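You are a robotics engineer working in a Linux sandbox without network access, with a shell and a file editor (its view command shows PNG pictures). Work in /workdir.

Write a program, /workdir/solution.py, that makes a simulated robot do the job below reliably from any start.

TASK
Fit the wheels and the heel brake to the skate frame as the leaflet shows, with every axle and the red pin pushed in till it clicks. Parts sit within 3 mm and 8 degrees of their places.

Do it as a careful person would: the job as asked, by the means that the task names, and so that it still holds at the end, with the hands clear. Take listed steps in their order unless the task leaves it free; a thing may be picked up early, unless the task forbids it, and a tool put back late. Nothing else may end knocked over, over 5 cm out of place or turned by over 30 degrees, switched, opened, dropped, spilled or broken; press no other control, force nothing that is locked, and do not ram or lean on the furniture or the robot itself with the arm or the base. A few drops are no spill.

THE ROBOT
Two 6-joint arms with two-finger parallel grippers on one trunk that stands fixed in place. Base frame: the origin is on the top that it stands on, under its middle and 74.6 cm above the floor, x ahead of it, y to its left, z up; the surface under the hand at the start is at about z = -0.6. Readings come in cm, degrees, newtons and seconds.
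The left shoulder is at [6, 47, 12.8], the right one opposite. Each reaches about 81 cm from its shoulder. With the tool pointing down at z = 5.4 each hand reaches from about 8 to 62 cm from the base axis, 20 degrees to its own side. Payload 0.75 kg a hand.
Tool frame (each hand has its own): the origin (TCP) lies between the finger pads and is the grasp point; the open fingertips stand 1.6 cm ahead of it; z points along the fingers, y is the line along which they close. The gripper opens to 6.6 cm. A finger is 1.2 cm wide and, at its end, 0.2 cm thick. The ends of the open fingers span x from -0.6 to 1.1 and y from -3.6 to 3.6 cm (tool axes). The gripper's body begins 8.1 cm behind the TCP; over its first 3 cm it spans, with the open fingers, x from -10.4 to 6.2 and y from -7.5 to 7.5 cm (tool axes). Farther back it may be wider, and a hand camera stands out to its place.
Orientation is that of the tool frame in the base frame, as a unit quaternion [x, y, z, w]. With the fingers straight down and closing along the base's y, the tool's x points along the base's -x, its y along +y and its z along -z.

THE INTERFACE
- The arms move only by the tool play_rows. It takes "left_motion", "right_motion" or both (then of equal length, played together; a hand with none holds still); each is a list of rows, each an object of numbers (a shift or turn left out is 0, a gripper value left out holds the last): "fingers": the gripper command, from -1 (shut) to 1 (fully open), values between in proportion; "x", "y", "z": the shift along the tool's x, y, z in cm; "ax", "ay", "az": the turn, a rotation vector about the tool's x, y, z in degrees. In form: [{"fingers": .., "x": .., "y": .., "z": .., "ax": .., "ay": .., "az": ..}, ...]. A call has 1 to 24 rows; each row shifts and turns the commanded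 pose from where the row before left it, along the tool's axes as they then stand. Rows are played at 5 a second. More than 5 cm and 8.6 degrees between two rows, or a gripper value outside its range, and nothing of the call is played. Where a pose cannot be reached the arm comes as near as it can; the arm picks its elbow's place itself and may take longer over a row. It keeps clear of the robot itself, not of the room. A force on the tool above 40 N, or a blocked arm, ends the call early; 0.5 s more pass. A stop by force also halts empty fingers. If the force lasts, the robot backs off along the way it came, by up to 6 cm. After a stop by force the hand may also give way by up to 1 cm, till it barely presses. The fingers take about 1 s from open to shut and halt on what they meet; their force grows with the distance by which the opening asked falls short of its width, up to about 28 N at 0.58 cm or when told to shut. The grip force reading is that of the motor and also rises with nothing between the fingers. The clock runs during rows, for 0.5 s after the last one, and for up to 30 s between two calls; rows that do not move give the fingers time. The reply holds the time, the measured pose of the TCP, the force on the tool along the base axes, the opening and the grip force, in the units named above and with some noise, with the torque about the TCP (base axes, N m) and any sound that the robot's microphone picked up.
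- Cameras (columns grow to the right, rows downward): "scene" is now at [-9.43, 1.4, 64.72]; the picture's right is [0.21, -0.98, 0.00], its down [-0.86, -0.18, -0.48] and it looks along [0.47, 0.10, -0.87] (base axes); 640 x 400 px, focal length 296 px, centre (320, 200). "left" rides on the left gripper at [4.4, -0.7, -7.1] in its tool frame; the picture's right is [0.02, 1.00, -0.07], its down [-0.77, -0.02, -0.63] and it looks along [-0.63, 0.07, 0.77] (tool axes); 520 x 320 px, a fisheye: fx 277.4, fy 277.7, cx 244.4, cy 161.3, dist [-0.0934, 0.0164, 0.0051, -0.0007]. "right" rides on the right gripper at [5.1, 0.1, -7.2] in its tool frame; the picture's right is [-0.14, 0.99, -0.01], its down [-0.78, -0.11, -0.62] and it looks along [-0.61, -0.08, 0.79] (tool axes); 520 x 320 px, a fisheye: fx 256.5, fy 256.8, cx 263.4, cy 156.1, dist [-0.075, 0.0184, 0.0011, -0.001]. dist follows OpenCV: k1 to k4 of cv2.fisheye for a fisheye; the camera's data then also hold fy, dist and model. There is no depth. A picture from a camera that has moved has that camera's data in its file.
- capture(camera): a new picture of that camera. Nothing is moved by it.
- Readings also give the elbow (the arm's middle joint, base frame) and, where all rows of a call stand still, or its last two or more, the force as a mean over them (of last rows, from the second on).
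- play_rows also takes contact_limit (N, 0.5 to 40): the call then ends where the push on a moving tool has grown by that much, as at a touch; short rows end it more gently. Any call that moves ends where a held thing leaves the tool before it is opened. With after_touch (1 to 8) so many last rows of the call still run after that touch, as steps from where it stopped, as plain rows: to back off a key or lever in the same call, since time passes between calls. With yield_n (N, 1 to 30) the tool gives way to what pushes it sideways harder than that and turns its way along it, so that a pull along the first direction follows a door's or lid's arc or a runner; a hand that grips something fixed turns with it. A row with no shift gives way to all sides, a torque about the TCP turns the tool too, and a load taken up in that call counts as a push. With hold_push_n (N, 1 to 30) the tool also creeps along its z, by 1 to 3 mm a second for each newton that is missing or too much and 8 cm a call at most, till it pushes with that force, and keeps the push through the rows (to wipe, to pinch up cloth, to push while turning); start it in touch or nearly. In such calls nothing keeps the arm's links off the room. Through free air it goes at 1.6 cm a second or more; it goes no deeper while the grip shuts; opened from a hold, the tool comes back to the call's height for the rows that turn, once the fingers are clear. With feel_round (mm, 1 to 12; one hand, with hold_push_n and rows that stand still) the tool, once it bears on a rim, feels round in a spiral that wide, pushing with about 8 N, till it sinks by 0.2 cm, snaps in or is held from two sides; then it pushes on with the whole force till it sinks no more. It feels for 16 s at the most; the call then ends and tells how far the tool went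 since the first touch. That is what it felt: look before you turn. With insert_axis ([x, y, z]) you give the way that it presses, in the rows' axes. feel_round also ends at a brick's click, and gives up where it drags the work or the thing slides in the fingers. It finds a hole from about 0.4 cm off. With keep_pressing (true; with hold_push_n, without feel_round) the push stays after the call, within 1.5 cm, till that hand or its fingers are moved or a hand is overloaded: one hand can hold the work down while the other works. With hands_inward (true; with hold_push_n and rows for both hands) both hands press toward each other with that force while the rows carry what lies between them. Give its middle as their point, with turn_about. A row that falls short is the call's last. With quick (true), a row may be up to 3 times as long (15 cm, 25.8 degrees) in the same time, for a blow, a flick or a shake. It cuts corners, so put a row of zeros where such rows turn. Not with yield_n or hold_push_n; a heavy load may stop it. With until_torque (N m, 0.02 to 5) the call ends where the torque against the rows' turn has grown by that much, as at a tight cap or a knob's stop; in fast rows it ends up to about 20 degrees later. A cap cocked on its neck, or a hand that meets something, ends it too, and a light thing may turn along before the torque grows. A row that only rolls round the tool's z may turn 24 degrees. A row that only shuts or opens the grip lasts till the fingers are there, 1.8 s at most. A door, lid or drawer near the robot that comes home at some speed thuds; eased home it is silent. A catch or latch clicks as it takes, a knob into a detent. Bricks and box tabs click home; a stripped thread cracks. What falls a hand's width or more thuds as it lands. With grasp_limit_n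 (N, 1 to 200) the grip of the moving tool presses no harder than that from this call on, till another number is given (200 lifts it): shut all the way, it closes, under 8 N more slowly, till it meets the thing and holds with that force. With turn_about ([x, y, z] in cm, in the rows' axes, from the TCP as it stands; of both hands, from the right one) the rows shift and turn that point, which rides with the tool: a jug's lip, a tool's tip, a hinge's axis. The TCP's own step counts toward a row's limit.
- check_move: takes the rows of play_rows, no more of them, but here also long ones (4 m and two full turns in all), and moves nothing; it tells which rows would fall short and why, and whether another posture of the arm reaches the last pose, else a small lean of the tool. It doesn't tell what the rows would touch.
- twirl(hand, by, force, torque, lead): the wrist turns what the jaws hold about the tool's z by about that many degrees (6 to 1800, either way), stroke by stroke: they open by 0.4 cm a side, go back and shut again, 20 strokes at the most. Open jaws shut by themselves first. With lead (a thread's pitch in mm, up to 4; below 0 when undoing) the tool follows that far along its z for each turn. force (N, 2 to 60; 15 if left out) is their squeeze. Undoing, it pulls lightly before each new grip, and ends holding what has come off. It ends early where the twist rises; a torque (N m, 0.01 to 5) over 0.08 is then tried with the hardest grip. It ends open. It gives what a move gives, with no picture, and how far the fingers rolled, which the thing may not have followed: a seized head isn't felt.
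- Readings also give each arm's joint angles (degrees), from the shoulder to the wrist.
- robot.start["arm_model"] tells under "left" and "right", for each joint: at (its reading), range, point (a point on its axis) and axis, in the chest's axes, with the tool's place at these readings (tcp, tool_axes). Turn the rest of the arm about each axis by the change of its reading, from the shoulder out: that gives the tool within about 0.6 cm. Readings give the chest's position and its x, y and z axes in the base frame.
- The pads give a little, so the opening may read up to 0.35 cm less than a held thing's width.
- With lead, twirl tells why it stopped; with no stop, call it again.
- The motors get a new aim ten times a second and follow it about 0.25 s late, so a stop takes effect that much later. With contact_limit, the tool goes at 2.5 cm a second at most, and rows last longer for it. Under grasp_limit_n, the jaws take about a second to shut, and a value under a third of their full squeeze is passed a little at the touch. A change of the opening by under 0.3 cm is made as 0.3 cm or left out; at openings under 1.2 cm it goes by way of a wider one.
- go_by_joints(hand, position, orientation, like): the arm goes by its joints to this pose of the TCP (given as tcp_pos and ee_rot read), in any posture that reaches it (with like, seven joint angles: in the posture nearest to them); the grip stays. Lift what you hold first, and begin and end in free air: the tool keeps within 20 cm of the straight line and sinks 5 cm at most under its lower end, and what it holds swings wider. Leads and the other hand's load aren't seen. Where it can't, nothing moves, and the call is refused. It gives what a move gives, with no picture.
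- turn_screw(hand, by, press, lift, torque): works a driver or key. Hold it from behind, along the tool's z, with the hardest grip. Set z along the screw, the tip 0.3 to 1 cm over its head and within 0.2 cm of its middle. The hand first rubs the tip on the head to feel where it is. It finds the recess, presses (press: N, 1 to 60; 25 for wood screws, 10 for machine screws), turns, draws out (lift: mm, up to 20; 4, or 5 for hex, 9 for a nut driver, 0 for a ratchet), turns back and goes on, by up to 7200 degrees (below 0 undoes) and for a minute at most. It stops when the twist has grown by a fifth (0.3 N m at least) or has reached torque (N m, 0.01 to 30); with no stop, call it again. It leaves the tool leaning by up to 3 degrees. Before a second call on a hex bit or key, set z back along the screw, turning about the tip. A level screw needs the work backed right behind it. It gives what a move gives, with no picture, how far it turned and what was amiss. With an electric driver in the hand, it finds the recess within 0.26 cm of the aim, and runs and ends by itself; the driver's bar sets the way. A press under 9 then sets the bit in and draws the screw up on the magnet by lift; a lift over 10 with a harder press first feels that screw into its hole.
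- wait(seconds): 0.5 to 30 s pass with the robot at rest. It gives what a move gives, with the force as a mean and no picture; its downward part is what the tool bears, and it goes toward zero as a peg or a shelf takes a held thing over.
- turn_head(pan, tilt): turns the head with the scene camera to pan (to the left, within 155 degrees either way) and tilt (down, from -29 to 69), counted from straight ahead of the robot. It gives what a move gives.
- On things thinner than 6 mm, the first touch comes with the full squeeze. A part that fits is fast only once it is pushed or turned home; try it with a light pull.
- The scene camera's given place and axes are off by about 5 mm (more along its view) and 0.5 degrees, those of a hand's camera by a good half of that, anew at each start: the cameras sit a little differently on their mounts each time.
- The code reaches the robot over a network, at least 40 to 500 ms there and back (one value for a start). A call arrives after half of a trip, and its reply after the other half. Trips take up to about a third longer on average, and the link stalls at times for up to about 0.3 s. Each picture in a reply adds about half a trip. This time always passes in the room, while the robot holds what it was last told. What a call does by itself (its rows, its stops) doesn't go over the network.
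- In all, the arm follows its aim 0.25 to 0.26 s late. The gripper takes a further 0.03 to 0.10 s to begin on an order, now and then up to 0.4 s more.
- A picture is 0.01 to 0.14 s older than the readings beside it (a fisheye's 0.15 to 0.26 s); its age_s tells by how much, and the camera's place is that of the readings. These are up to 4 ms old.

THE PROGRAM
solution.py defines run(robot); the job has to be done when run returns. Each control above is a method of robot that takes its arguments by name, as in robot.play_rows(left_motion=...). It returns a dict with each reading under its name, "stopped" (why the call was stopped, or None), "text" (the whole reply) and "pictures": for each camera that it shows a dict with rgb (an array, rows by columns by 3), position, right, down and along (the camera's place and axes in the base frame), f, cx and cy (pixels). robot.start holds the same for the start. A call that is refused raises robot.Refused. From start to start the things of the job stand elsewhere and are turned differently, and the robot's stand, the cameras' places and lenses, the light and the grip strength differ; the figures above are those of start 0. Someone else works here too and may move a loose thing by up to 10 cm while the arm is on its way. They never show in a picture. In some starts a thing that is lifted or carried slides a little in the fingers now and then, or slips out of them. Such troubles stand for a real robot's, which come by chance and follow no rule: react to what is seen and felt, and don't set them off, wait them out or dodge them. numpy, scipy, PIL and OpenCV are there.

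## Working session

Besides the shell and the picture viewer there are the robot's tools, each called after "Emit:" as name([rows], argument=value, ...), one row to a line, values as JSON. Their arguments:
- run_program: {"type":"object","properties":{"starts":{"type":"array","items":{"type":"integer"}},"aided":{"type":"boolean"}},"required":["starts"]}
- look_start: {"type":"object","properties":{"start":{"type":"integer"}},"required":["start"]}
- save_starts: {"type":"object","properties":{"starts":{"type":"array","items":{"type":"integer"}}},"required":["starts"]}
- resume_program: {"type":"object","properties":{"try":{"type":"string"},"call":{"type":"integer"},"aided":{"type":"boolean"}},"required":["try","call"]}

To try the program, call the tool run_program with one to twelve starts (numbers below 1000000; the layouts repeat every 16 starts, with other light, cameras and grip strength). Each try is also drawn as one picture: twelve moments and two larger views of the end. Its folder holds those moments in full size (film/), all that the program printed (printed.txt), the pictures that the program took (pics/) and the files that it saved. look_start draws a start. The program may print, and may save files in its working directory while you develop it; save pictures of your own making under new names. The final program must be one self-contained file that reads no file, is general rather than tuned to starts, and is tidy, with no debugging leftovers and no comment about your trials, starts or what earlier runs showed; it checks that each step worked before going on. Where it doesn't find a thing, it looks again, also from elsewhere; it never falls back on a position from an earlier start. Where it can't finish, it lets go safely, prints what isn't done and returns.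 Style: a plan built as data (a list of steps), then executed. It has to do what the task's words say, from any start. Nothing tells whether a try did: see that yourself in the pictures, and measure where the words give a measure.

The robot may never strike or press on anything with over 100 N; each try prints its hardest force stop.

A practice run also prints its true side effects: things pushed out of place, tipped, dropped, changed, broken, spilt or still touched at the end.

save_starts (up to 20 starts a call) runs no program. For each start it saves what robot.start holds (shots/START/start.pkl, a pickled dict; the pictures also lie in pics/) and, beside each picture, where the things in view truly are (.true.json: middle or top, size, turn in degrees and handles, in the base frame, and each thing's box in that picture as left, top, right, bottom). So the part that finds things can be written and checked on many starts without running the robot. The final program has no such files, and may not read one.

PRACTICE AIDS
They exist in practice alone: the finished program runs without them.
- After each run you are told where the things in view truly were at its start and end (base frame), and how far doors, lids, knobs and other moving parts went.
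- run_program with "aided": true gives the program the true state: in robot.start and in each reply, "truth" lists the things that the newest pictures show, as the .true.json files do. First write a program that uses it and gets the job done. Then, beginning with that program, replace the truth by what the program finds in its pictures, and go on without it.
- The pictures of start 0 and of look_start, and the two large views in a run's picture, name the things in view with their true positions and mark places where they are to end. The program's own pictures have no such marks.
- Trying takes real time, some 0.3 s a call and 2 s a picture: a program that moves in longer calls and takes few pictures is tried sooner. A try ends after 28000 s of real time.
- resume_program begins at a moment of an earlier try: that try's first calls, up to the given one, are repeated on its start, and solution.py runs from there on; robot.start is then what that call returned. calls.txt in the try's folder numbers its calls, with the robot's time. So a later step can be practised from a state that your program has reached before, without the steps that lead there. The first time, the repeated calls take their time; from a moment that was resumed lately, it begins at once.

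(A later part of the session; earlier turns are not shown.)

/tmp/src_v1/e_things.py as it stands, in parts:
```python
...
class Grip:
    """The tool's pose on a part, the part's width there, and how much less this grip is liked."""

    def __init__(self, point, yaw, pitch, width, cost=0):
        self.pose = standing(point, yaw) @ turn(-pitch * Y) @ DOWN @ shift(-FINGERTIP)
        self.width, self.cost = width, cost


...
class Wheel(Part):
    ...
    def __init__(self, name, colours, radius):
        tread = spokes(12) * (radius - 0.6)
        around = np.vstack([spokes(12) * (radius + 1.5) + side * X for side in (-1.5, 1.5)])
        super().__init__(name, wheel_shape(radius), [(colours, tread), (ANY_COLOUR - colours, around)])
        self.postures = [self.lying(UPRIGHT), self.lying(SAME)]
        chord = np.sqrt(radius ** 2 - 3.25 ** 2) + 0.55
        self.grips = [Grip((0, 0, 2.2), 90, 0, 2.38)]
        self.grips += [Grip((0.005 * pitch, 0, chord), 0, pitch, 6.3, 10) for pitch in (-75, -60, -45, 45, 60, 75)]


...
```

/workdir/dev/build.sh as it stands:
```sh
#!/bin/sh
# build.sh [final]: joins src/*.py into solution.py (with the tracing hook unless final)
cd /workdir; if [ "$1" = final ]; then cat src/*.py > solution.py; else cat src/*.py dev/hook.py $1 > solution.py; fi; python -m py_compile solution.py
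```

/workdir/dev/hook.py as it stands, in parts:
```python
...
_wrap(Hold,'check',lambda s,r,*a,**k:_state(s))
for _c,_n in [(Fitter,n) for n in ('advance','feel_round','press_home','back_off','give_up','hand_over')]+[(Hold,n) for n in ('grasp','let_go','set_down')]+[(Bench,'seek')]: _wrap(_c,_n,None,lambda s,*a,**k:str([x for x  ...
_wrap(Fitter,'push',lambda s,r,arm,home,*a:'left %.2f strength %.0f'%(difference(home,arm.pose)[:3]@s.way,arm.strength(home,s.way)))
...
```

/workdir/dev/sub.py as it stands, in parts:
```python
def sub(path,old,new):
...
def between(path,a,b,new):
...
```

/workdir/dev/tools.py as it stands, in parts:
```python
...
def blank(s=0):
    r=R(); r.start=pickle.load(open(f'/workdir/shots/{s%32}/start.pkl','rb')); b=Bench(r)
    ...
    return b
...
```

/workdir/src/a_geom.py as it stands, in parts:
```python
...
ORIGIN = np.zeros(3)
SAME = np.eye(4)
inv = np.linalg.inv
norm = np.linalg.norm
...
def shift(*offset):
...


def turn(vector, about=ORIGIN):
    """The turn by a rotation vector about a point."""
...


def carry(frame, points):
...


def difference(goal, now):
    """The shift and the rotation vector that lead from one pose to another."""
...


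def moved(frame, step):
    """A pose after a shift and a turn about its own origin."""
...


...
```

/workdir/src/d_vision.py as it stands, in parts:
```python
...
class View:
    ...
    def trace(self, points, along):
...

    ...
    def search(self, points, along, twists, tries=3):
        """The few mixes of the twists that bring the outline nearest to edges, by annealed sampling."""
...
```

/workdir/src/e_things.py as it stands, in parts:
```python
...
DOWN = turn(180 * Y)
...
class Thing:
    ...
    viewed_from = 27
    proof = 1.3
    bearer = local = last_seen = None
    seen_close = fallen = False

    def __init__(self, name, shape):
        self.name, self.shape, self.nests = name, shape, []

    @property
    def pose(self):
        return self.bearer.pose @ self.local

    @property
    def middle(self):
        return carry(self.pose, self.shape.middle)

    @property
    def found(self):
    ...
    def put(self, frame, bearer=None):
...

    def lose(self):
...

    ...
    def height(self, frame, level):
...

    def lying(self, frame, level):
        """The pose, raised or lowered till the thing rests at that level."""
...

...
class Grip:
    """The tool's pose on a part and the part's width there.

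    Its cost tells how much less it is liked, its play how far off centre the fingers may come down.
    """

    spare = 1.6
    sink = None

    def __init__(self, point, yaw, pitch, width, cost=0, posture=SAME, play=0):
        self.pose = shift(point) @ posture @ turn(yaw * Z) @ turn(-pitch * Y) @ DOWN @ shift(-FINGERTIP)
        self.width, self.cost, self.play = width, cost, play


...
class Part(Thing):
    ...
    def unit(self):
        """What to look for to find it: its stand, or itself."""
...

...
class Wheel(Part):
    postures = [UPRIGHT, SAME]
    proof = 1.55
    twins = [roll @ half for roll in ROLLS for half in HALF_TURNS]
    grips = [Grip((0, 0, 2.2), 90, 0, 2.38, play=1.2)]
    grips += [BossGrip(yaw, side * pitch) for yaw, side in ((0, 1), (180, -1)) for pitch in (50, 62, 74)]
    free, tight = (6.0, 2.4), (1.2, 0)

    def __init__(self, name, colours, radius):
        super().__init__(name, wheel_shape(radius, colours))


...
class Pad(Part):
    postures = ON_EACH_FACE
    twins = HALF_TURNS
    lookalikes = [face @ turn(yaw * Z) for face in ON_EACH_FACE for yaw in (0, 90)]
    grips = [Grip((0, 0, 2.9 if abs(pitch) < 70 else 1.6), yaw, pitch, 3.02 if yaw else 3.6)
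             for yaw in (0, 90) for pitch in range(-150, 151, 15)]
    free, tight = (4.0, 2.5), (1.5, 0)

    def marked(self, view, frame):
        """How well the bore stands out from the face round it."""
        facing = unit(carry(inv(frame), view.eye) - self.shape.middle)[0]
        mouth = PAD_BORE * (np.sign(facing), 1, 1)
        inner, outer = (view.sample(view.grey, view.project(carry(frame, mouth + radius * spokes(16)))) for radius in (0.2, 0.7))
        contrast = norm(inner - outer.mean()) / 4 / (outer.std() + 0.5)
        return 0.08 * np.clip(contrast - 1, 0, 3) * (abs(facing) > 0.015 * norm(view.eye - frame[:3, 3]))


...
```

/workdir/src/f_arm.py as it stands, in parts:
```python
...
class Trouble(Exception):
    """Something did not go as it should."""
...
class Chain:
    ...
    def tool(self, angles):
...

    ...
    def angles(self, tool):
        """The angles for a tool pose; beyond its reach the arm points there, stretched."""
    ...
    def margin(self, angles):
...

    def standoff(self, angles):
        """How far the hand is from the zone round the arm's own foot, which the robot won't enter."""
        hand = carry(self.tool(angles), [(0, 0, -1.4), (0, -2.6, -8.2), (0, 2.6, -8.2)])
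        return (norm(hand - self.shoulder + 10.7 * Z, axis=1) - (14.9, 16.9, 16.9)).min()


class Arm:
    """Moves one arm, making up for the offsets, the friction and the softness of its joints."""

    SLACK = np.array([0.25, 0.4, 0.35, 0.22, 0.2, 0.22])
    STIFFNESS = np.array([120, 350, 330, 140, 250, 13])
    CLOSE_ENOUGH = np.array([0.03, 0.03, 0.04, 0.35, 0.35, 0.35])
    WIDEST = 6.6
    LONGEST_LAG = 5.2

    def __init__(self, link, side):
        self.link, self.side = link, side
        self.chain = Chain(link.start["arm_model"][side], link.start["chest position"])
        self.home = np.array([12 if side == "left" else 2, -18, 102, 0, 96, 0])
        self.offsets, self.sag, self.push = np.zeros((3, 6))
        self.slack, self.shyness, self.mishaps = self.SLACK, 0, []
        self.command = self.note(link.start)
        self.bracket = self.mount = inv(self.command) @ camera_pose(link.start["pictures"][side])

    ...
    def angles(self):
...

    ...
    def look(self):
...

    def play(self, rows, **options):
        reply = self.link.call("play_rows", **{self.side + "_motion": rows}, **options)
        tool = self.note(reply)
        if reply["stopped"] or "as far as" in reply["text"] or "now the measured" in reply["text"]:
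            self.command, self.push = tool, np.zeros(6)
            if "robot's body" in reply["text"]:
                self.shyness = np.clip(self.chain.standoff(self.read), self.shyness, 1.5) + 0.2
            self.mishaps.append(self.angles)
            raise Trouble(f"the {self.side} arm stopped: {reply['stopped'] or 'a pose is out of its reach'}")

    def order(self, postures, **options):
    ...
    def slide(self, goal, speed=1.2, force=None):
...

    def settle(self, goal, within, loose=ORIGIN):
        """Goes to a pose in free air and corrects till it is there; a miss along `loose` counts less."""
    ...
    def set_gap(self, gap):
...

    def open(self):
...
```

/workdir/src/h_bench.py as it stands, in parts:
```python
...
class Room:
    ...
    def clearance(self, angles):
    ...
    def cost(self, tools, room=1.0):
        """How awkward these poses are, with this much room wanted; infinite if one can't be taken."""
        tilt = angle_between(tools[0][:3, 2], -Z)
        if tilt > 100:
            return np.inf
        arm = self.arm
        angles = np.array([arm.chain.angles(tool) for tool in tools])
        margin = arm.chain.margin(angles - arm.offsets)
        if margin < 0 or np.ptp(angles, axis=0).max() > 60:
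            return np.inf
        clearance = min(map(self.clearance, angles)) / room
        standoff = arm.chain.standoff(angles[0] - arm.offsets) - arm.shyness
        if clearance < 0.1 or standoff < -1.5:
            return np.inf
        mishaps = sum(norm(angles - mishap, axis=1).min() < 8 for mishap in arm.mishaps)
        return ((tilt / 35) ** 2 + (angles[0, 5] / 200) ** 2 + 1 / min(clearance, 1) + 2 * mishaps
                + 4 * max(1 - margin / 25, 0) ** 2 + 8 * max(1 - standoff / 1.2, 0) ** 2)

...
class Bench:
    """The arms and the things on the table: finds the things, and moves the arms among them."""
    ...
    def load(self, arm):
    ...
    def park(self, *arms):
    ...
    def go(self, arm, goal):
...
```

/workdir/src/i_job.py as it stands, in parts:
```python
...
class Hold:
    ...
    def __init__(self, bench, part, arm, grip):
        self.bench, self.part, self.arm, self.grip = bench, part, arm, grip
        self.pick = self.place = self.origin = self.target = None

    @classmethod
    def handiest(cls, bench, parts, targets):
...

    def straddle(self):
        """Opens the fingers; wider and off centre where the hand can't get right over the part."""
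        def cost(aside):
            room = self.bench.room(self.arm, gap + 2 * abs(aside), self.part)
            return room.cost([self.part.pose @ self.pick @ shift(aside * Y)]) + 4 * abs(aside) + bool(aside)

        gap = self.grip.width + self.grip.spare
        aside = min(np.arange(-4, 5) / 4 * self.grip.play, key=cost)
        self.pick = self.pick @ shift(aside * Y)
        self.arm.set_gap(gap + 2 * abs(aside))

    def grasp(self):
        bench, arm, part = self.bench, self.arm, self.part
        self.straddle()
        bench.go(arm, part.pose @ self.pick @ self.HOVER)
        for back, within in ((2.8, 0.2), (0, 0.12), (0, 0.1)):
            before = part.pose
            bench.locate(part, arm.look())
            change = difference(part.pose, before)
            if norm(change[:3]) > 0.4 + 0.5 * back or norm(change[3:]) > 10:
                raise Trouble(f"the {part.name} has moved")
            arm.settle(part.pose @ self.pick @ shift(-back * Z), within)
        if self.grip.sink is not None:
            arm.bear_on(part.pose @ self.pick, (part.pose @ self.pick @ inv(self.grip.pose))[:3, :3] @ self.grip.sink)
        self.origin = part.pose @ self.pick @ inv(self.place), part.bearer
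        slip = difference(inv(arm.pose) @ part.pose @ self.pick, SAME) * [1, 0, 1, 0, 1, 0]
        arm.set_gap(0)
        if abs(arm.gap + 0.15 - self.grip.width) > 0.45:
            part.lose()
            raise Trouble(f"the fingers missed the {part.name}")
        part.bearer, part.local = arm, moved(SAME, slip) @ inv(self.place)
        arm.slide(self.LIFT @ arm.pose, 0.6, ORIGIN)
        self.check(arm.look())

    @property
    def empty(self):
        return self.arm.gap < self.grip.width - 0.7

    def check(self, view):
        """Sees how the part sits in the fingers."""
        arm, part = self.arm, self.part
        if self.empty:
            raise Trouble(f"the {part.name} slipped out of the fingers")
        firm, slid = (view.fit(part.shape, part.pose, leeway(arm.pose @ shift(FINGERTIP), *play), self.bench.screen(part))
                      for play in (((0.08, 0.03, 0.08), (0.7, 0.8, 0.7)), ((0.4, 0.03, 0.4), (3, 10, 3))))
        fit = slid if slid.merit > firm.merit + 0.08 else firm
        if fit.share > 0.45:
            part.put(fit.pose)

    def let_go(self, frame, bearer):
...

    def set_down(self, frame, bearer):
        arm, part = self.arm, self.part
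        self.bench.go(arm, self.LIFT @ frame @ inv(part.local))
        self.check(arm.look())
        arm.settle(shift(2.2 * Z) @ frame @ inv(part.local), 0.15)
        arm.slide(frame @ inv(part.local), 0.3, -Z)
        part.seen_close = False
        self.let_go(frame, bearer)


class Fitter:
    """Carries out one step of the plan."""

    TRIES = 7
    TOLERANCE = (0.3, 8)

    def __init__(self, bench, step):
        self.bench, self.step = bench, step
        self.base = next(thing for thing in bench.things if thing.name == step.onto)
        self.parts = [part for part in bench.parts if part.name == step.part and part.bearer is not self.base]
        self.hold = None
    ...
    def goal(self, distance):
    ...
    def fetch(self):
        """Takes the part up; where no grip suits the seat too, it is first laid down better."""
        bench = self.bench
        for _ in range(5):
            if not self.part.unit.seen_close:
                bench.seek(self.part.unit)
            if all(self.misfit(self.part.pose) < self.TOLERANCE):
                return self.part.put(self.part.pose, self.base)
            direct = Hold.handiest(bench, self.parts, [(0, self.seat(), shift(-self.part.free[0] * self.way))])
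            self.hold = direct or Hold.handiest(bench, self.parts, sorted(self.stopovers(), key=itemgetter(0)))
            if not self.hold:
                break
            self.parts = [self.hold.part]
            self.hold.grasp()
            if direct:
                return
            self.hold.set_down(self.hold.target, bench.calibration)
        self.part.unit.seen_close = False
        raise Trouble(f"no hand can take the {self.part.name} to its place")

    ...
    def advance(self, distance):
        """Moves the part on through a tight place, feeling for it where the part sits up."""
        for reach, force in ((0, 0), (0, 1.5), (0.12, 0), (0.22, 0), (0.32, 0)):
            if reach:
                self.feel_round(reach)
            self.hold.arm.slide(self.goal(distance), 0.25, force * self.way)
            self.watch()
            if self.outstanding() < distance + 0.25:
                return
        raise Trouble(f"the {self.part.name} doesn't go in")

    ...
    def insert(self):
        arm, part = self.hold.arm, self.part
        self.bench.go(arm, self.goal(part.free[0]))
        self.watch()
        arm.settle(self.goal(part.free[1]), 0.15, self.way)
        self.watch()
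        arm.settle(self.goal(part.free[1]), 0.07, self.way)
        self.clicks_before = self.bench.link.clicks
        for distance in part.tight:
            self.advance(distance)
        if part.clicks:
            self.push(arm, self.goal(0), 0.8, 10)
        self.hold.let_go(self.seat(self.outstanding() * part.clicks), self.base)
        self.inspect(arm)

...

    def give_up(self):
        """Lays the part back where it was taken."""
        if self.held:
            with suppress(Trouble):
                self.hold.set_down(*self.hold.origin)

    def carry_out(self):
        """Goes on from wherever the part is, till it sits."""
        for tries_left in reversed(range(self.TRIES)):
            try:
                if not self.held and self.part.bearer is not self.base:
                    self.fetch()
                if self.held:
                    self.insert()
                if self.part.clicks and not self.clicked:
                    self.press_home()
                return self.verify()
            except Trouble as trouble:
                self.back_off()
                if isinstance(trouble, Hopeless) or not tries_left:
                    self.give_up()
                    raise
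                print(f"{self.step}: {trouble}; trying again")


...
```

View /tmp/a.png

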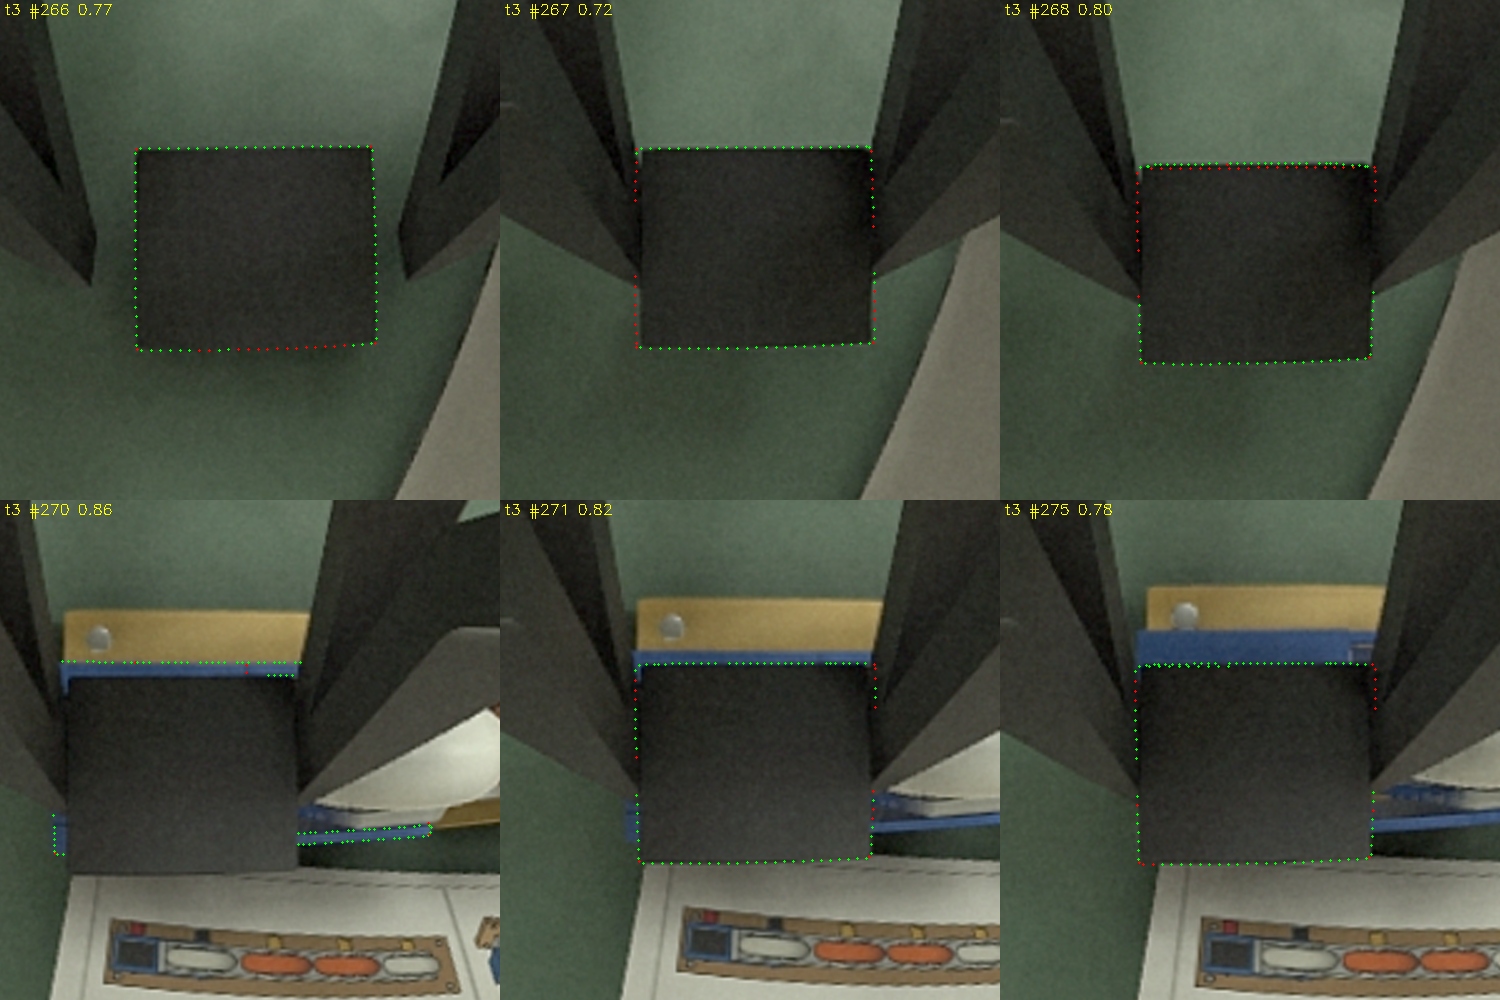

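```bash
cd /workdir && cat > dev/x_probe.py <<'E'
def _run(robot):
    b=Bench(robot); out=[]
    b.park(*b.arms)
    arm=b.arms[0]
    for gap,N in ((0,40),(6.6,40),(3.2,500)):
        arm.set_gap(gap); arm.set_gap(gap); n=0; rnd=np.random.default_rng(1)
        while n<N:
            az=rnd.uniform(-40,60); z=rnd.uniform(1,12); Rr=turn(Z*az)@turn(np.r_[rnd.normal(0,22),rnd.normal(0,10),0])@turn(Z*rnd.uniform(-150,150))@DOWN
            Ts=[shift(arm.chain.shoulder*[1,1,0]+carry(turn(Z*az),(r,0,z)))@Rr for r in (24,19,18,17,16,15,14,13,12,11,10,9,8)]
            if min(arm.chain.margin(arm.chain.angles(T)) for T in Ts[:9])<0: continue
            n+=1; rows=[dict(zip(("x","y","z","ax","ay","az"),difference(inv(A)@B,SAME).tolist())) for A,B in zip([arm.command]+Ts,Ts)]
            r=robot._r.check_move(left_motion=rows)
            out.append((gap,Ts,r['text']))
    _pk.dump(out,open('probe.pkl','wb'))
E
dev/build.sh dev/x_probe.py
```

```text
(no output)
```

Emit:
run_program(starts=[11], aided=true)

```text
start 11: the program ran to its end; ended at 148 s after 588 calls; force stops 0; side effects: none; picture: runs/023_start11/film.png
truly, at the start (base frame, cm): white wheel middle [27.3, 44.0, 3.2], turned 101.0 degrees; orange wheel middle [20.7, 42.6, 3.4], turned 101.0 degrees; orange wheel middle [25.6, 53.0, 3.4], turned 101.0 degrees; white wheel middle [18.9, 51.7, 3.2], turned 101.0 degrees; brake holder middle [37.8, -21.2, 0.9], turned -113.0 degrees; brake pad middle [61.2, -12.5, 0.9], turned -109.0 degrees; gold axle middle [16.3, -3.0, 1.0], turned -47.0 degrees; gold axle middle [19.0, -5.9, 1.0], turned -47.0 degrees; gold axle middle [21.7, -8.8, 1.0], turned -47.0 degrees; black axle middle [24.7, -11.5, 1.0], turned -47.0 degrees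; red pin middle [27.5, -14.4, 0.9], turned -47.0 degrees; axle rest middle [21.6, -9.0, 0.1], turned -47.0 degrees; skate leaflet middle [52.1, 13.0, 12.3], turned -91.0 degrees; wheel rack middle [23.1, 47.9, 0.3], turned -79.0 degrees
truly, at the end (base frame, cm): white wheel middle [27.3, 44.0, 3.2], turned 101.0 degrees; orange wheel middle [20.7, 42.6, 3.4], turned 101.0 degrees; orange wheel middle [25.6, 53.0, 3.4], turned 101.0 degrees; white wheel middle [18.9, 51.7, 3.2], turned 101.0 degrees; brake holder middle [37.8, -21.2, 0.9], turned -113.0 degrees; brake pad middle [61.2, -12.5, 0.9], turned -109.0 degrees; gold axle middle [16.3, -3.0, 1.0], turned -47.0 degrees; gold axle middle [19.0, -5.9, 1.0], turned -47.0 degrees; gold axle middle [21.7, -8.8, 1.0], turned -47.0 degrees; black axle middle [24.7, -11.5, 1.0], turned -47.0 degrees; red pin middle [27.5, -14.4, 0.9], turned -47.0 degrees; wheel rack middle [23.1, 47.9, 0.3], turned -79.0 degrees
```

```bash
cd /workdir && python - <<'E'
import pickle,re
P=pickle.load(open('runs/023_start11/probe.pkl','rb'))
for i in range(3): print(P[i][2][:400])
for i in range(12): print([re.findall(r'row (\d+): ([^;]{0,12})[^;]*; short by ([\d.]+) cm',P[i+40*k][2])[:1] for k in (0,2,1)])
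E
```

```text
every row is in reach
left hand would fall short: row 11, 12, 13 (row 11: the arm would meet the robot's body; short by 0.6 cm and 0.0 degrees; no clear posture reaches the last pose from here; it does with the tool turned by [23.0, 19.0, 3.0] degrees about the base axes)
left hand would fall short: row 8, 9, 10, 11, 12, 13 (row 8: the arm would meet the robot's body; short by 0.9 cm and 0.0 degrees; no clear posture reaches the last pose from here)
[[], [('13', 'the arm woul', '0.8')], [('12', 'the arm woul', '1.0')]]
[[('11', 'the arm woul', '0.6')], [('12', 'the arm woul', '0.8')], [('12', 'the arm woul', '0.5')]]
[[('8', 'the arm woul', '0.9')], [('7', 'the arm woul', '1.3')], [('5', 'the arm woul', '0.5')]]
[[('7', 'the arm woul', '1.2')], [('5', 'the arm woul', '0.6')], [('4', 'the arm woul', '1.1')]]
[[('8', 'the arm woul', '0.5')], [('8', 'the arm woul', '1.3')], [('7', 'the arm woul', '0.7')]]
[[('7', 'the arm woul', '1.3')], [('6', 'the arm woul', '1.0')], [('5', 'the arm woul', '0.4')]]
[[], [('13', 'the arm woul', '1.2')], [('11', 'the arm woul', '1.0')]]
[[('9', 'the arm woul', '1.1')], [('7', 'the arm woul', '1.0')], [('5', 'the arm woul', '0.7')]]
[[('10', 'the arm woul', '1.2')], [('8', 'the arm woul', '0.8')], [('6', 'the arm woul', '0.4')]]
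[[], [('11', 'the arm woul', '0.8')], [('9', 'the arm woul', '0.7')]]
[[('2', 'the arm woul', '1.1')], [('2', 'the arm woul', '1.1')], [('2', 'the arm woul', '1.1')]]
[[('8', 'the arm woul', '0.8')], [('7', 'the arm woul', '1.1')], [('6', 'the arm woul', '1.0')]]
```

```bash
cd /workdir && cat > /tmp/p.py <<'E'
exec(open('/workdir/dev/tools.py').read())
import re
from scipy.optimize import least_squares
b=blank(11); sh=b.arms[0].chain.shoulder
P=pickle.load(open('runs/023_start11/probe.pkl','rb')); T=[];G=[]
for g,Ts,t in P:
    m=re.search(r'\(row (\d+): the arm would[^;]*; short by ([\d.]+) cm and ([\d.]+)',t)
    if m and int(m[1])>1 and float(m[3])<1:
        k=int(m[1])-1; d=unit(Ts[0][:3,3]-Ts[1][:3,3]); T.append(shift(d*float(m[2])-sh*[1,1,0])@Ts[k]); G.append(g)
T=np.array(T);G=np.array(G); print(len(T)); pickle.dump((T,G),open('/tmp/TG.pkl','wb'))
def dist(p,n,full=False):
    out=[]
    for k in range(n):
        x,y,z,r,kg=p[4+5*k:9+5*k]
        for s in (1,-1):
            w=T[:,:3,0]*x+T[:,:3,1]*s*(y+kg*G[:,None])+T[:,:3,2]*z+T[:,:3,3]
            out.append(np.hypot(np.maximum(norm(w[:,:2]-p[:2],axis=1)-p[3],0),np.maximum(w[:,2]-p[2],0))-r)
    return np.array(out) if full else np.min(out,0)
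rnd=np.random.default_rng(0)
for n in (1,2,3):
    res=[]
    for t in range(12):
        p=np.r_[0,0,rnd.uniform(2,8),rnd.uniform(0,6),np.hstack([[rnd.normal(0,1),rnd.uniform(0,3),rnd.uniform(-12,0),rnd.uniform(9,13),rnd.uniform(0,.5)] for _ in range(n)])]
        r=least_squares(dist,p,args=(n,),loss='soft_l1',f_scale=.2,max_nfev=150); res.append((r.cost,r.x))
    f,p=min(res,key=lambda e:e[0]); d=dist(p,n); print(n,f,p[:4],'\n',p[4:].reshape(-1,5),d.std(),np.percentile(d,[0,1,5,95,99,100]),np.bincount(dist(p,n,1).argmin(0)//2))
E
timeout 560 python /tmp/p.py
```

```text
552
1 43.07256397734498 [-0.03  0.35  4.63  3.53] 
 [[-0.09 -0.   -4.24 11.62  0.44]] 0.7471711476022718 [-2.09 -1.26 -0.84  1.35  2.69  4.34] [552]
2 31.64467013582025 [-0.61  0.34  6.08  7.56] 
 [[ 0.03  0.18 -8.62  9.34  0.4 ]
 [-0.06 -0.22 -1.55  6.59  0.55]] 0.5471416736740878 [-1.67 -1.04 -0.74  0.94  1.77  2.75] [174 378]
3 25.370941483104286 [-0.38  0.28  7.28  9.34] 
 [[  0.14  -0.41  -0.15   3.7    0.6 ]
 [ -0.14   0.    -4.6    5.44   0.53]
 [  0.35   1.85 -14.14   9.99   0.02]] 0.46897530705644913 [-3.08 -1.17 -0.74  0.75  1.07  1.38] [230 245  77]
```

```bash
cd /workdir && cat > /tmp/p.py <<'E'
exec(open('/workdir/dev/tools.py').read())
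T,G=pickle.load(open('/tmp/TG.pkl','rb'))
im=np.full((520,1500,3),255,np.uint8)
def plot(i,x,y,xr,yr,lab,C):
    ox,oy=i%3*500,i//3*450
    for a,c,k in zip(x,y,C):
        cv2.circle(im,(int(ox+20+(a-xr[0])/(xr[1]-xr[0])*470),int(oy+490-(c-yr[0])/(yr[1]-yr[0])*470)),2,tuple(map(int,k)),-1)
    cv2.putText(im,lab+str(xr)+str(yr),(ox+30,oy+14),0,.45,(0,0,0)); cv2.rectangle(im,(ox+20,oy+20),(ox+490,oy+490),(0,0,0))
col=lambda v:cv2.applyColorMap((255*(v-v.min())/np.ptp(v)).astype(np.uint8),cv2.COLORMAP_JET)[:,0]
W=np.array([T[:,:3,1]*s*(G[:,None]/2)+T[:,:3,2]*z+T[:,:3,3] for s in (1,-1) for z in (-1.5,)])
k=norm(W-[0,0,3],axis=2).argmin(0); w=W[k,np.arange(len(k))]; r=norm(w[:,:2],axis=1); az=np.degrees(np.arctan2(w[:,1],w[:,0]))
out=unit(w*[1,1,0]); lean=(T[:,:3,2]*out).sum(1); yy=np.abs((T[:,:3,1]*out).sum(1))
plot(0,r,w[:,2],(5,20),(0,15),'r,z col az',col(az)); m=w[:,2]<7
plot(1,az[m],r[m],(-50,70),(10,20),'az,r col lean',col(lean[m]))
plot(2,r,w[:,2],(5,20),(0,15),'r,z col yy',col(yy))
cv2.imwrite('/tmp/a.png',im)
E
timeout 560 python /tmp/p.py
```

```text
(no output)
```

View /tmp/a.png

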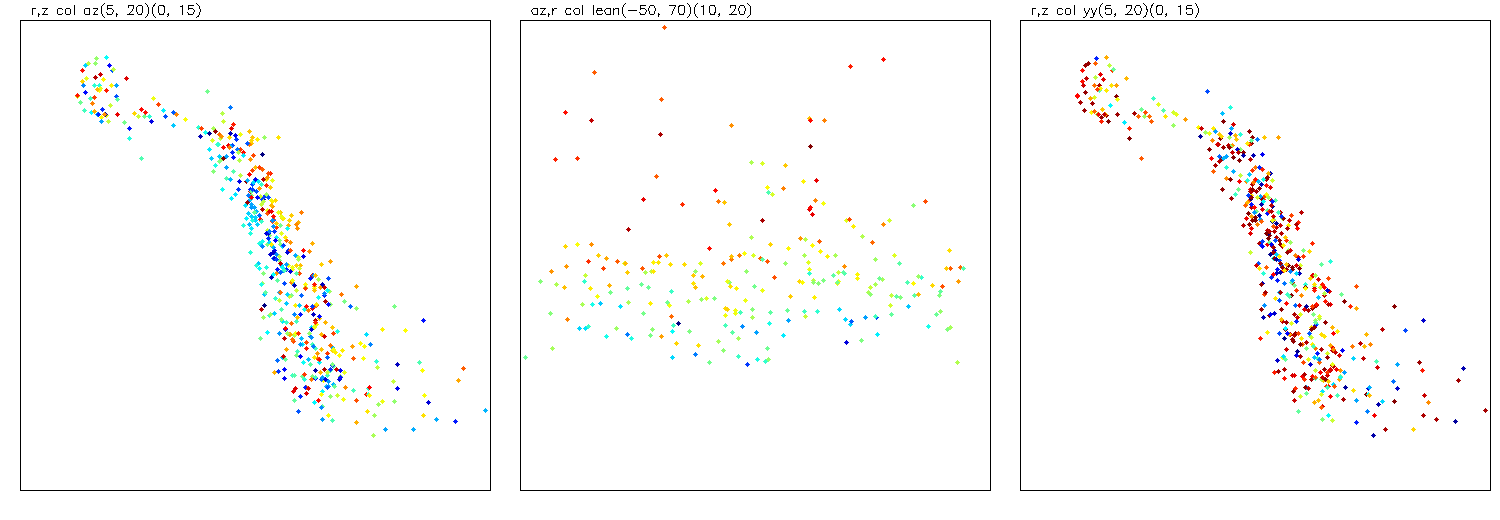

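```bash
cd /workdir && cat > dev/slides.py <<'E'
# slides.py RUNGLOB : changes of the in-hand pose between checks
import glob,re,sys,numpy as np
np.set_printoptions(precision=2,suppress=True)
for d in sorted(glob.glob('/workdir/runs/'+sys.argv[1]+'/trace.txt')):
    last=np.zeros(6); step=''; sh=[]
    for l in open(d):
        if '====' in l: step=l.split('== ')[1][:12]
        if 'set_gap: 0.00' in l: last=np.zeros(6)
        m=re.search(r'share ([\d.]+)',l)
        if m: sh.append(m[1])
        m=re.search(r'check: at (.*) \| hand (.*) gap (\S+) (.*)',l)
        if m:
            h=np.array(m[2].split(),float); c=h-last; last=h
            if np.abs(c[:3]).max()>.2 or np.abs(c[3:]).max()>2.5: print(d[14:-10],l[:4],step,c,sh[-2:],'gap',m[3],m[4][9:])
E
python dev/slides.py '02[02]*' | head -40
```

```text
020_start12   65 white wheel  [ 0.21  0.   -0.29 -0.11 -0.33 -0.07] ['0.87', '0.87'] gap 1.13 -0.17 0.14 0.11 yaw 71.5 tilt 179/180
020_start5  134 orange wheel [ 0.23 -0.   -0.39 -0.1   0.19 -0.03] ['0.90', '0.89'] gap 1.12 -0.23 -0.27 0.08 yaw 11.8 tilt 1/179
022_start1  241 gold axle th [-0.1  -0.01  0.19  0.17 -5.36  0.5 ] ['0.59', '0.69'] gap 1.46 0.19 0.08 0.26 yaw -3.5 tilt 91/85
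022_start11  134 white wheel  [  0.16  -0.    -0.4   -0.06 -12.8   -0.22] ['0.26', '0.95'] gap 1.12 -0.45 0.05 -0.08 yaw -1.7 tilt 77/103
022_start11  136 white wheel  [ 0.04 -0.01 -0.04 -0.29 -4.17  0.05] ['0.85', '0.95'] gap 1.12 -0.45 0.02 -0.12 yaw -1.2 tilt 86/94
022_start11  142 white wheel  [ 0.02  0.    0.   -0.01 -3.49  0.09] ['0.77', '0.84'] gap 1.12 -0.34 0.08 0.10 yaw -0.4 tilt 87/92
022_start11  147 white wheel  [ 0.08  0.   -0.04 -0.19 -7.86 -0.1 ] ['0.47', '0.80'] gap 1.12 -0.31 0.01 0.23 yaw -1.0 tilt 84/96
022_start3  278 gold axle th [ 0.01  0.   -0.02  0.13 -5.11  0.43] ['0.64', '0.73'] gap 1.44 0.76 0.02 -0.29 yaw -2.2 tilt 95/86
022_start3  421 brake pad in [ -0.23  -0.01   0.05  -0.68 -10.5   -0.17] ['0.72', '0.80'] gap 3.36 0.19 -0.36 -0.48 yaw -0.9 tilt 89/101
022_start3  504 brake pad in [ 0.13  0.   -0.29 -0.8   1.47 -0.12] ['0.54', '0.66'] gap 3.36 0.27 -0.05 -0.03 yaw -0.9 tilt 101/88
022_start3  508 brake pad in [-0.13  0.    0.32  0.51 -0.13 -0.24] ['0.63', '0.73'] gap 3.36 0.34 -0.13 -0.40 yaw -0.0 tilt 101/89
```

```bash
cd /workdir && cat > /tmp/e.py <<'E'
exec(open('/workdir/dev/sub.py').read())
between('src/f_arm.py','''    def standoff(self, angles):''','''

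class Arm:''','''    def standoff(self, angles, gap):
        """How far the hand is from the zone round the arm's own foot, which the robot won't enter."""
        hand = np.array([(0, side * y, z, radius) for side in (-1, 1)
                         for y, z, radius in ((gap / 2, 0, 3.6), (gap / 2, -4.6, 5.5), (1.9, -14, 10))])
        points = carry(self.tool(angles), hand[:, :3]) - self.shoulder
        beyond = np.maximum([norm(points[:, :2], axis=1) - 9, points[:, 2] + 5.5], 0)
        return (norm(beyond, axis=0) - hand[:, 3]).min()
''')
sub('src/f_arm.py','''        self.slack, self.shyness, self.mishaps = self.SLACK, 0, []
''','''        self.slack, self.mishaps = self.SLACK, []
''')
sub('src/f_arm.py','''            if "robot's body" in reply["text"]:
                self.shyness = np.clip(self.chain.standoff(self.read), self.shyness, 1.5) + 0.2
            self.mishaps.append(self.angles)
            raise Trouble(f"the {self.side} arm stopped: {reply['stopped'] or 'a pose is out of its reach'}")
''','''            raise self.mishap(reply["stopped"] or f"the {self.side} arm fell short")

    def mishap(self, what):
        """A trouble that makes the present posture less liked."""
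        self.mishaps.append(self.angles)
        return Trouble(what.split(" (the readings")[0])
''')
sub('src/h_bench.py','''arm.chain.standoff(angles[0] - arm.offsets) - arm.shyness
        if clearance < 0.1 or standoff < -1.5:''','''arm.chain.standoff(angles[0] - arm.offsets, self.gap)
        if clearance < 0.1 or standoff < -0.6:''')
sub('src/h_bench.py','''max(1 - standoff / 1.2, 0)''','''max(1 - standoff / 1.5, 0)''')
between('src/i_job.py','''    def straddle(self):''','''        bench.go(arm, part.pose @ self.pick @ self.HOVER)''','''    def grasp(self):
        bench, arm, part, unit_ = self.bench, self.arm, self.part, self.part.unit
        arm.set_gap(self.grip.width + self.grip.spare)
''')
sub('src/e_things.py',''', posture=SAME, play=0):''',''', posture=SAME):''')
sub('src/e_things.py','''self.width, self.cost, self.play = width, cost, play''','''self.width, self.cost = width, cost''')
sub('src/e_things.py','''    """The tool's pose on a part and the part's width there.

    Its cost tells how much less it is liked, its play how far off centre the fingers may come down.
    """
''','''    """The tool's pose on a part, the part's width there, and how much less this grip is liked."""
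''')
sub('src/e_things.py',''', 2.38, play=1.2)]''',''', 2.38)]''')
E
python /tmp/e.py; cat dev/sub.py; sed -n 60,75p src/f_arm.py
```

```text
def sub(path,old,new):
    path='/workdir/'+path; s=open(path).read(); assert s.count(old)==1,(path,old[:80],s.count(old)); open(path,'w').write(s.replace(old,new))
def between(path,a,b,new):
    path='/workdir/'+path; s=open(path).read(); i=s.index(a); j=s.index(b,i) if b else len(s); open(path,'w').write(s[:i]+new+s[j:])
    def angles(self, tool):
        """The angles for a tool pose; beyond its reach the arm points there, stretched."""
        wrist = carry(tool, -self.hand * Z) - self.shoulder
        elbow = np.arccos(np.clip((wrist @ wrist - self.upper ** 2 - self.fore ** 2) / (2 * self.upper * self.fore), -1, 1))
        lean = (np.arctan2(norm(wrist[:2]), wrist[2])
                - np.arctan2(self.fore * np.sin(elbow), self.upper + self.fore * np.cos(elbow)))
        waist = heading(wrist)
        rest = (turn(Z * waist) @ turn(Y * np.degrees(lean + elbow))).T @ tool
        wrist_angles = (np.arctan2(rest[1, 2], rest[0, 2]), np.arccos(np.clip(rest[2, 2], -1, 1)),
                        np.arctan2(rest[2, 1], -rest[2, 0]))
        return np.r_[waist, np.degrees([lean, elbow, *wrist_angles])]

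    def margin(self, angles):
        return np.minimum(angles - self.LOWEST, self.HIGHEST - angles).min()

    def standoff(self, angles, gap):
```

```bash
cd /workdir && cat > /tmp/e.py <<'E'
exec(open('/workdir/dev/sub.py').read())
sub('src/i_job.py','''bench, arm, part, unit_ = self.bench, self.arm, self.part, self.part.unit''','''bench, arm, part = self.bench, self.arm, self.part''')
sub('src/i_job.py','''        self.pick = self.place = self.origin = self.target = None
''','''        self.pick = self.place = self.origin = self.target = None
        self.tries_left = 0
''')
between('src/i_job.py','''        self.origin = part.pose @ self.pick @ inv(self.place), part.bearer''','''    @property
    def empty''','''        slip = difference(inv(arm.pose) @ part.pose @ self.pick, SAME) * [1, 0, 1, 0, 1, 0]
        arm.set_gap(0)
        if abs(arm.gap + 0.15 - self.grip.width) > 0.45:
            part.lose()
            raise arm.mishap(f"the fingers missed the {part.name}")
        bearer, part.bearer, part.local = part.bearer, arm, moved(SAME, slip) @ inv(self.place)
        if isinstance(part, Wheel) and isinstance(bearer, Stand) and bearer.contents:
            self.draw_out(bearer)
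        self.origin = arm.pose, part.height(part.pose, 0), bearer
        arm.slide(self.LIFT @ arm.pose, 0.6, ORIGIN)
        self.check(arm.look())

    def draw_out(self, rack):
        """Draws the rack a little way by this wheel, if another stands too near the arm's foot to be taken."""
        arm, before = self.arm, self.arm.pose
        nearest = min(((wheel.middle - arm.chain.shoulder) * (X + Y) for wheel in rack.contents), key=norm)
        if norm(nearest) < 15:
            arm.slide(shift(min(16 - norm(nearest), 3) * unit(nearest) + 0.15 * Z) @ before, 0.3, ORIGIN)
            rack.put(shift(difference(arm.pose, before)[:3] * (X + Y)) @ rack.pose)

''')
sub('src/i_job.py','''        fit = slid if slid.merit > firm.merit + 0.08 else firm
''','''        fit = slid if slid.merit > firm.merit + 0.08 + 0.008 * norm(difference(slid.pose, firm.pose)[3:]) else firm
''')
between('src/i_job.py','''    def set_down(self''','''

class Fitter''','''    def set_down(self, frame, bearer):
        """Lowers the part to a pose, or as near to it as the hand has room for, and lets go."""
        arm, part = self.arm, self.part
        self.bench.go(arm, self.LIFT @ frame @ inv(part.local))
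        self.check(arm.look())
        room = self.bench.room(arm, without=part)
        tools = [shift(height * Z) @ frame @ inv(part.local) for height in np.linspace(0, 2.2, 12)]
        lowest = next((tool for tool in tools if room.clearance(arm.chain.angles(tool)) > 0.1), tools[-1])
        arm.settle(tools[-1], 0.15)
        arm.slide(lowest, 0.2, -Z)
        part.seen_close = False
        self.let_go(frame, bearer)

    def put_back(self):
        tool, level, bearer = self.origin
        self.set_down(self.part.lying(tool @ self.part.local, level), bearer)
''')
sub('src/i_job.py','''            self.parts = [self.hold.part]
''','''            self.parts, self.hold.tries_left = [self.hold.part], 2 if direct else 0
''')
sub('src/i_job.py','''        raise Trouble(f"the {self.part.name} doesn't go in")''','''        raise self.hold.arm.mishap(f"the {self.part.name} doesn't go in")''')
sub('src/i_job.py','''        arm, part = self.hold.arm, self.part
        self.bench.go(arm, self.goal(part.free[0]))''','''        arm, part = self.hold.arm, self.part
        self.hold.tries_left -= 1
        self.bench.go(arm, self.goal(part.free[0]))''')
between('src/i_job.py','''    def give_up(self):''','''    def carry_out''','''    def give_up(self):
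        if self.held:
            with suppress(Trouble):
                self.hold.put_back()

''')
sub('src/i_job.py','''            try:
                if not self.held and''','''            try:
                if self.held and not self.hold.tries_left:
                    self.hold.put_back()
                if not self.held and''')
sub('src/e_things.py','''    grips = [Grip((0, 0, 2.9 if abs(pitch) < 70 else 1.6), yaw, pitch, 3.02 if yaw else 3.6)
''','''    grips = [Grip((0, 0, 2.9 if abs(pitch) < 70 else 1.6), yaw, pitch, 3.02 if yaw else 3.6, 2 * (pitch % 90 == 60))
''')
sub('dev/hook.py',"('grasp','let_go','set_down')","('grasp','let_go','set_down','draw_out','put_back')")
E
python /tmp/e.py; cat > /tmp/p.py <<'E'
exec(open('/workdir/dev/tools.py').read())
T,G=pickle.load(open('/tmp/TG.pkl','rb')); b=blank(11); c=b.arms[0].chain
d=np.array([c.standoff(c.angles(shift(c.shoulder*[1,1,0])@t),g) for t,g in zip(T,G)]); print(d.mean(),d.std(),np.percentile(d,[0,1,5,95,99,100]))
E
python /tmp/p.py; dev/build.sh
```

```text
0.002979173985915413 0.49094391015364747 [-2.92 -1.17 -0.77  0.78  1.12  1.45]
```

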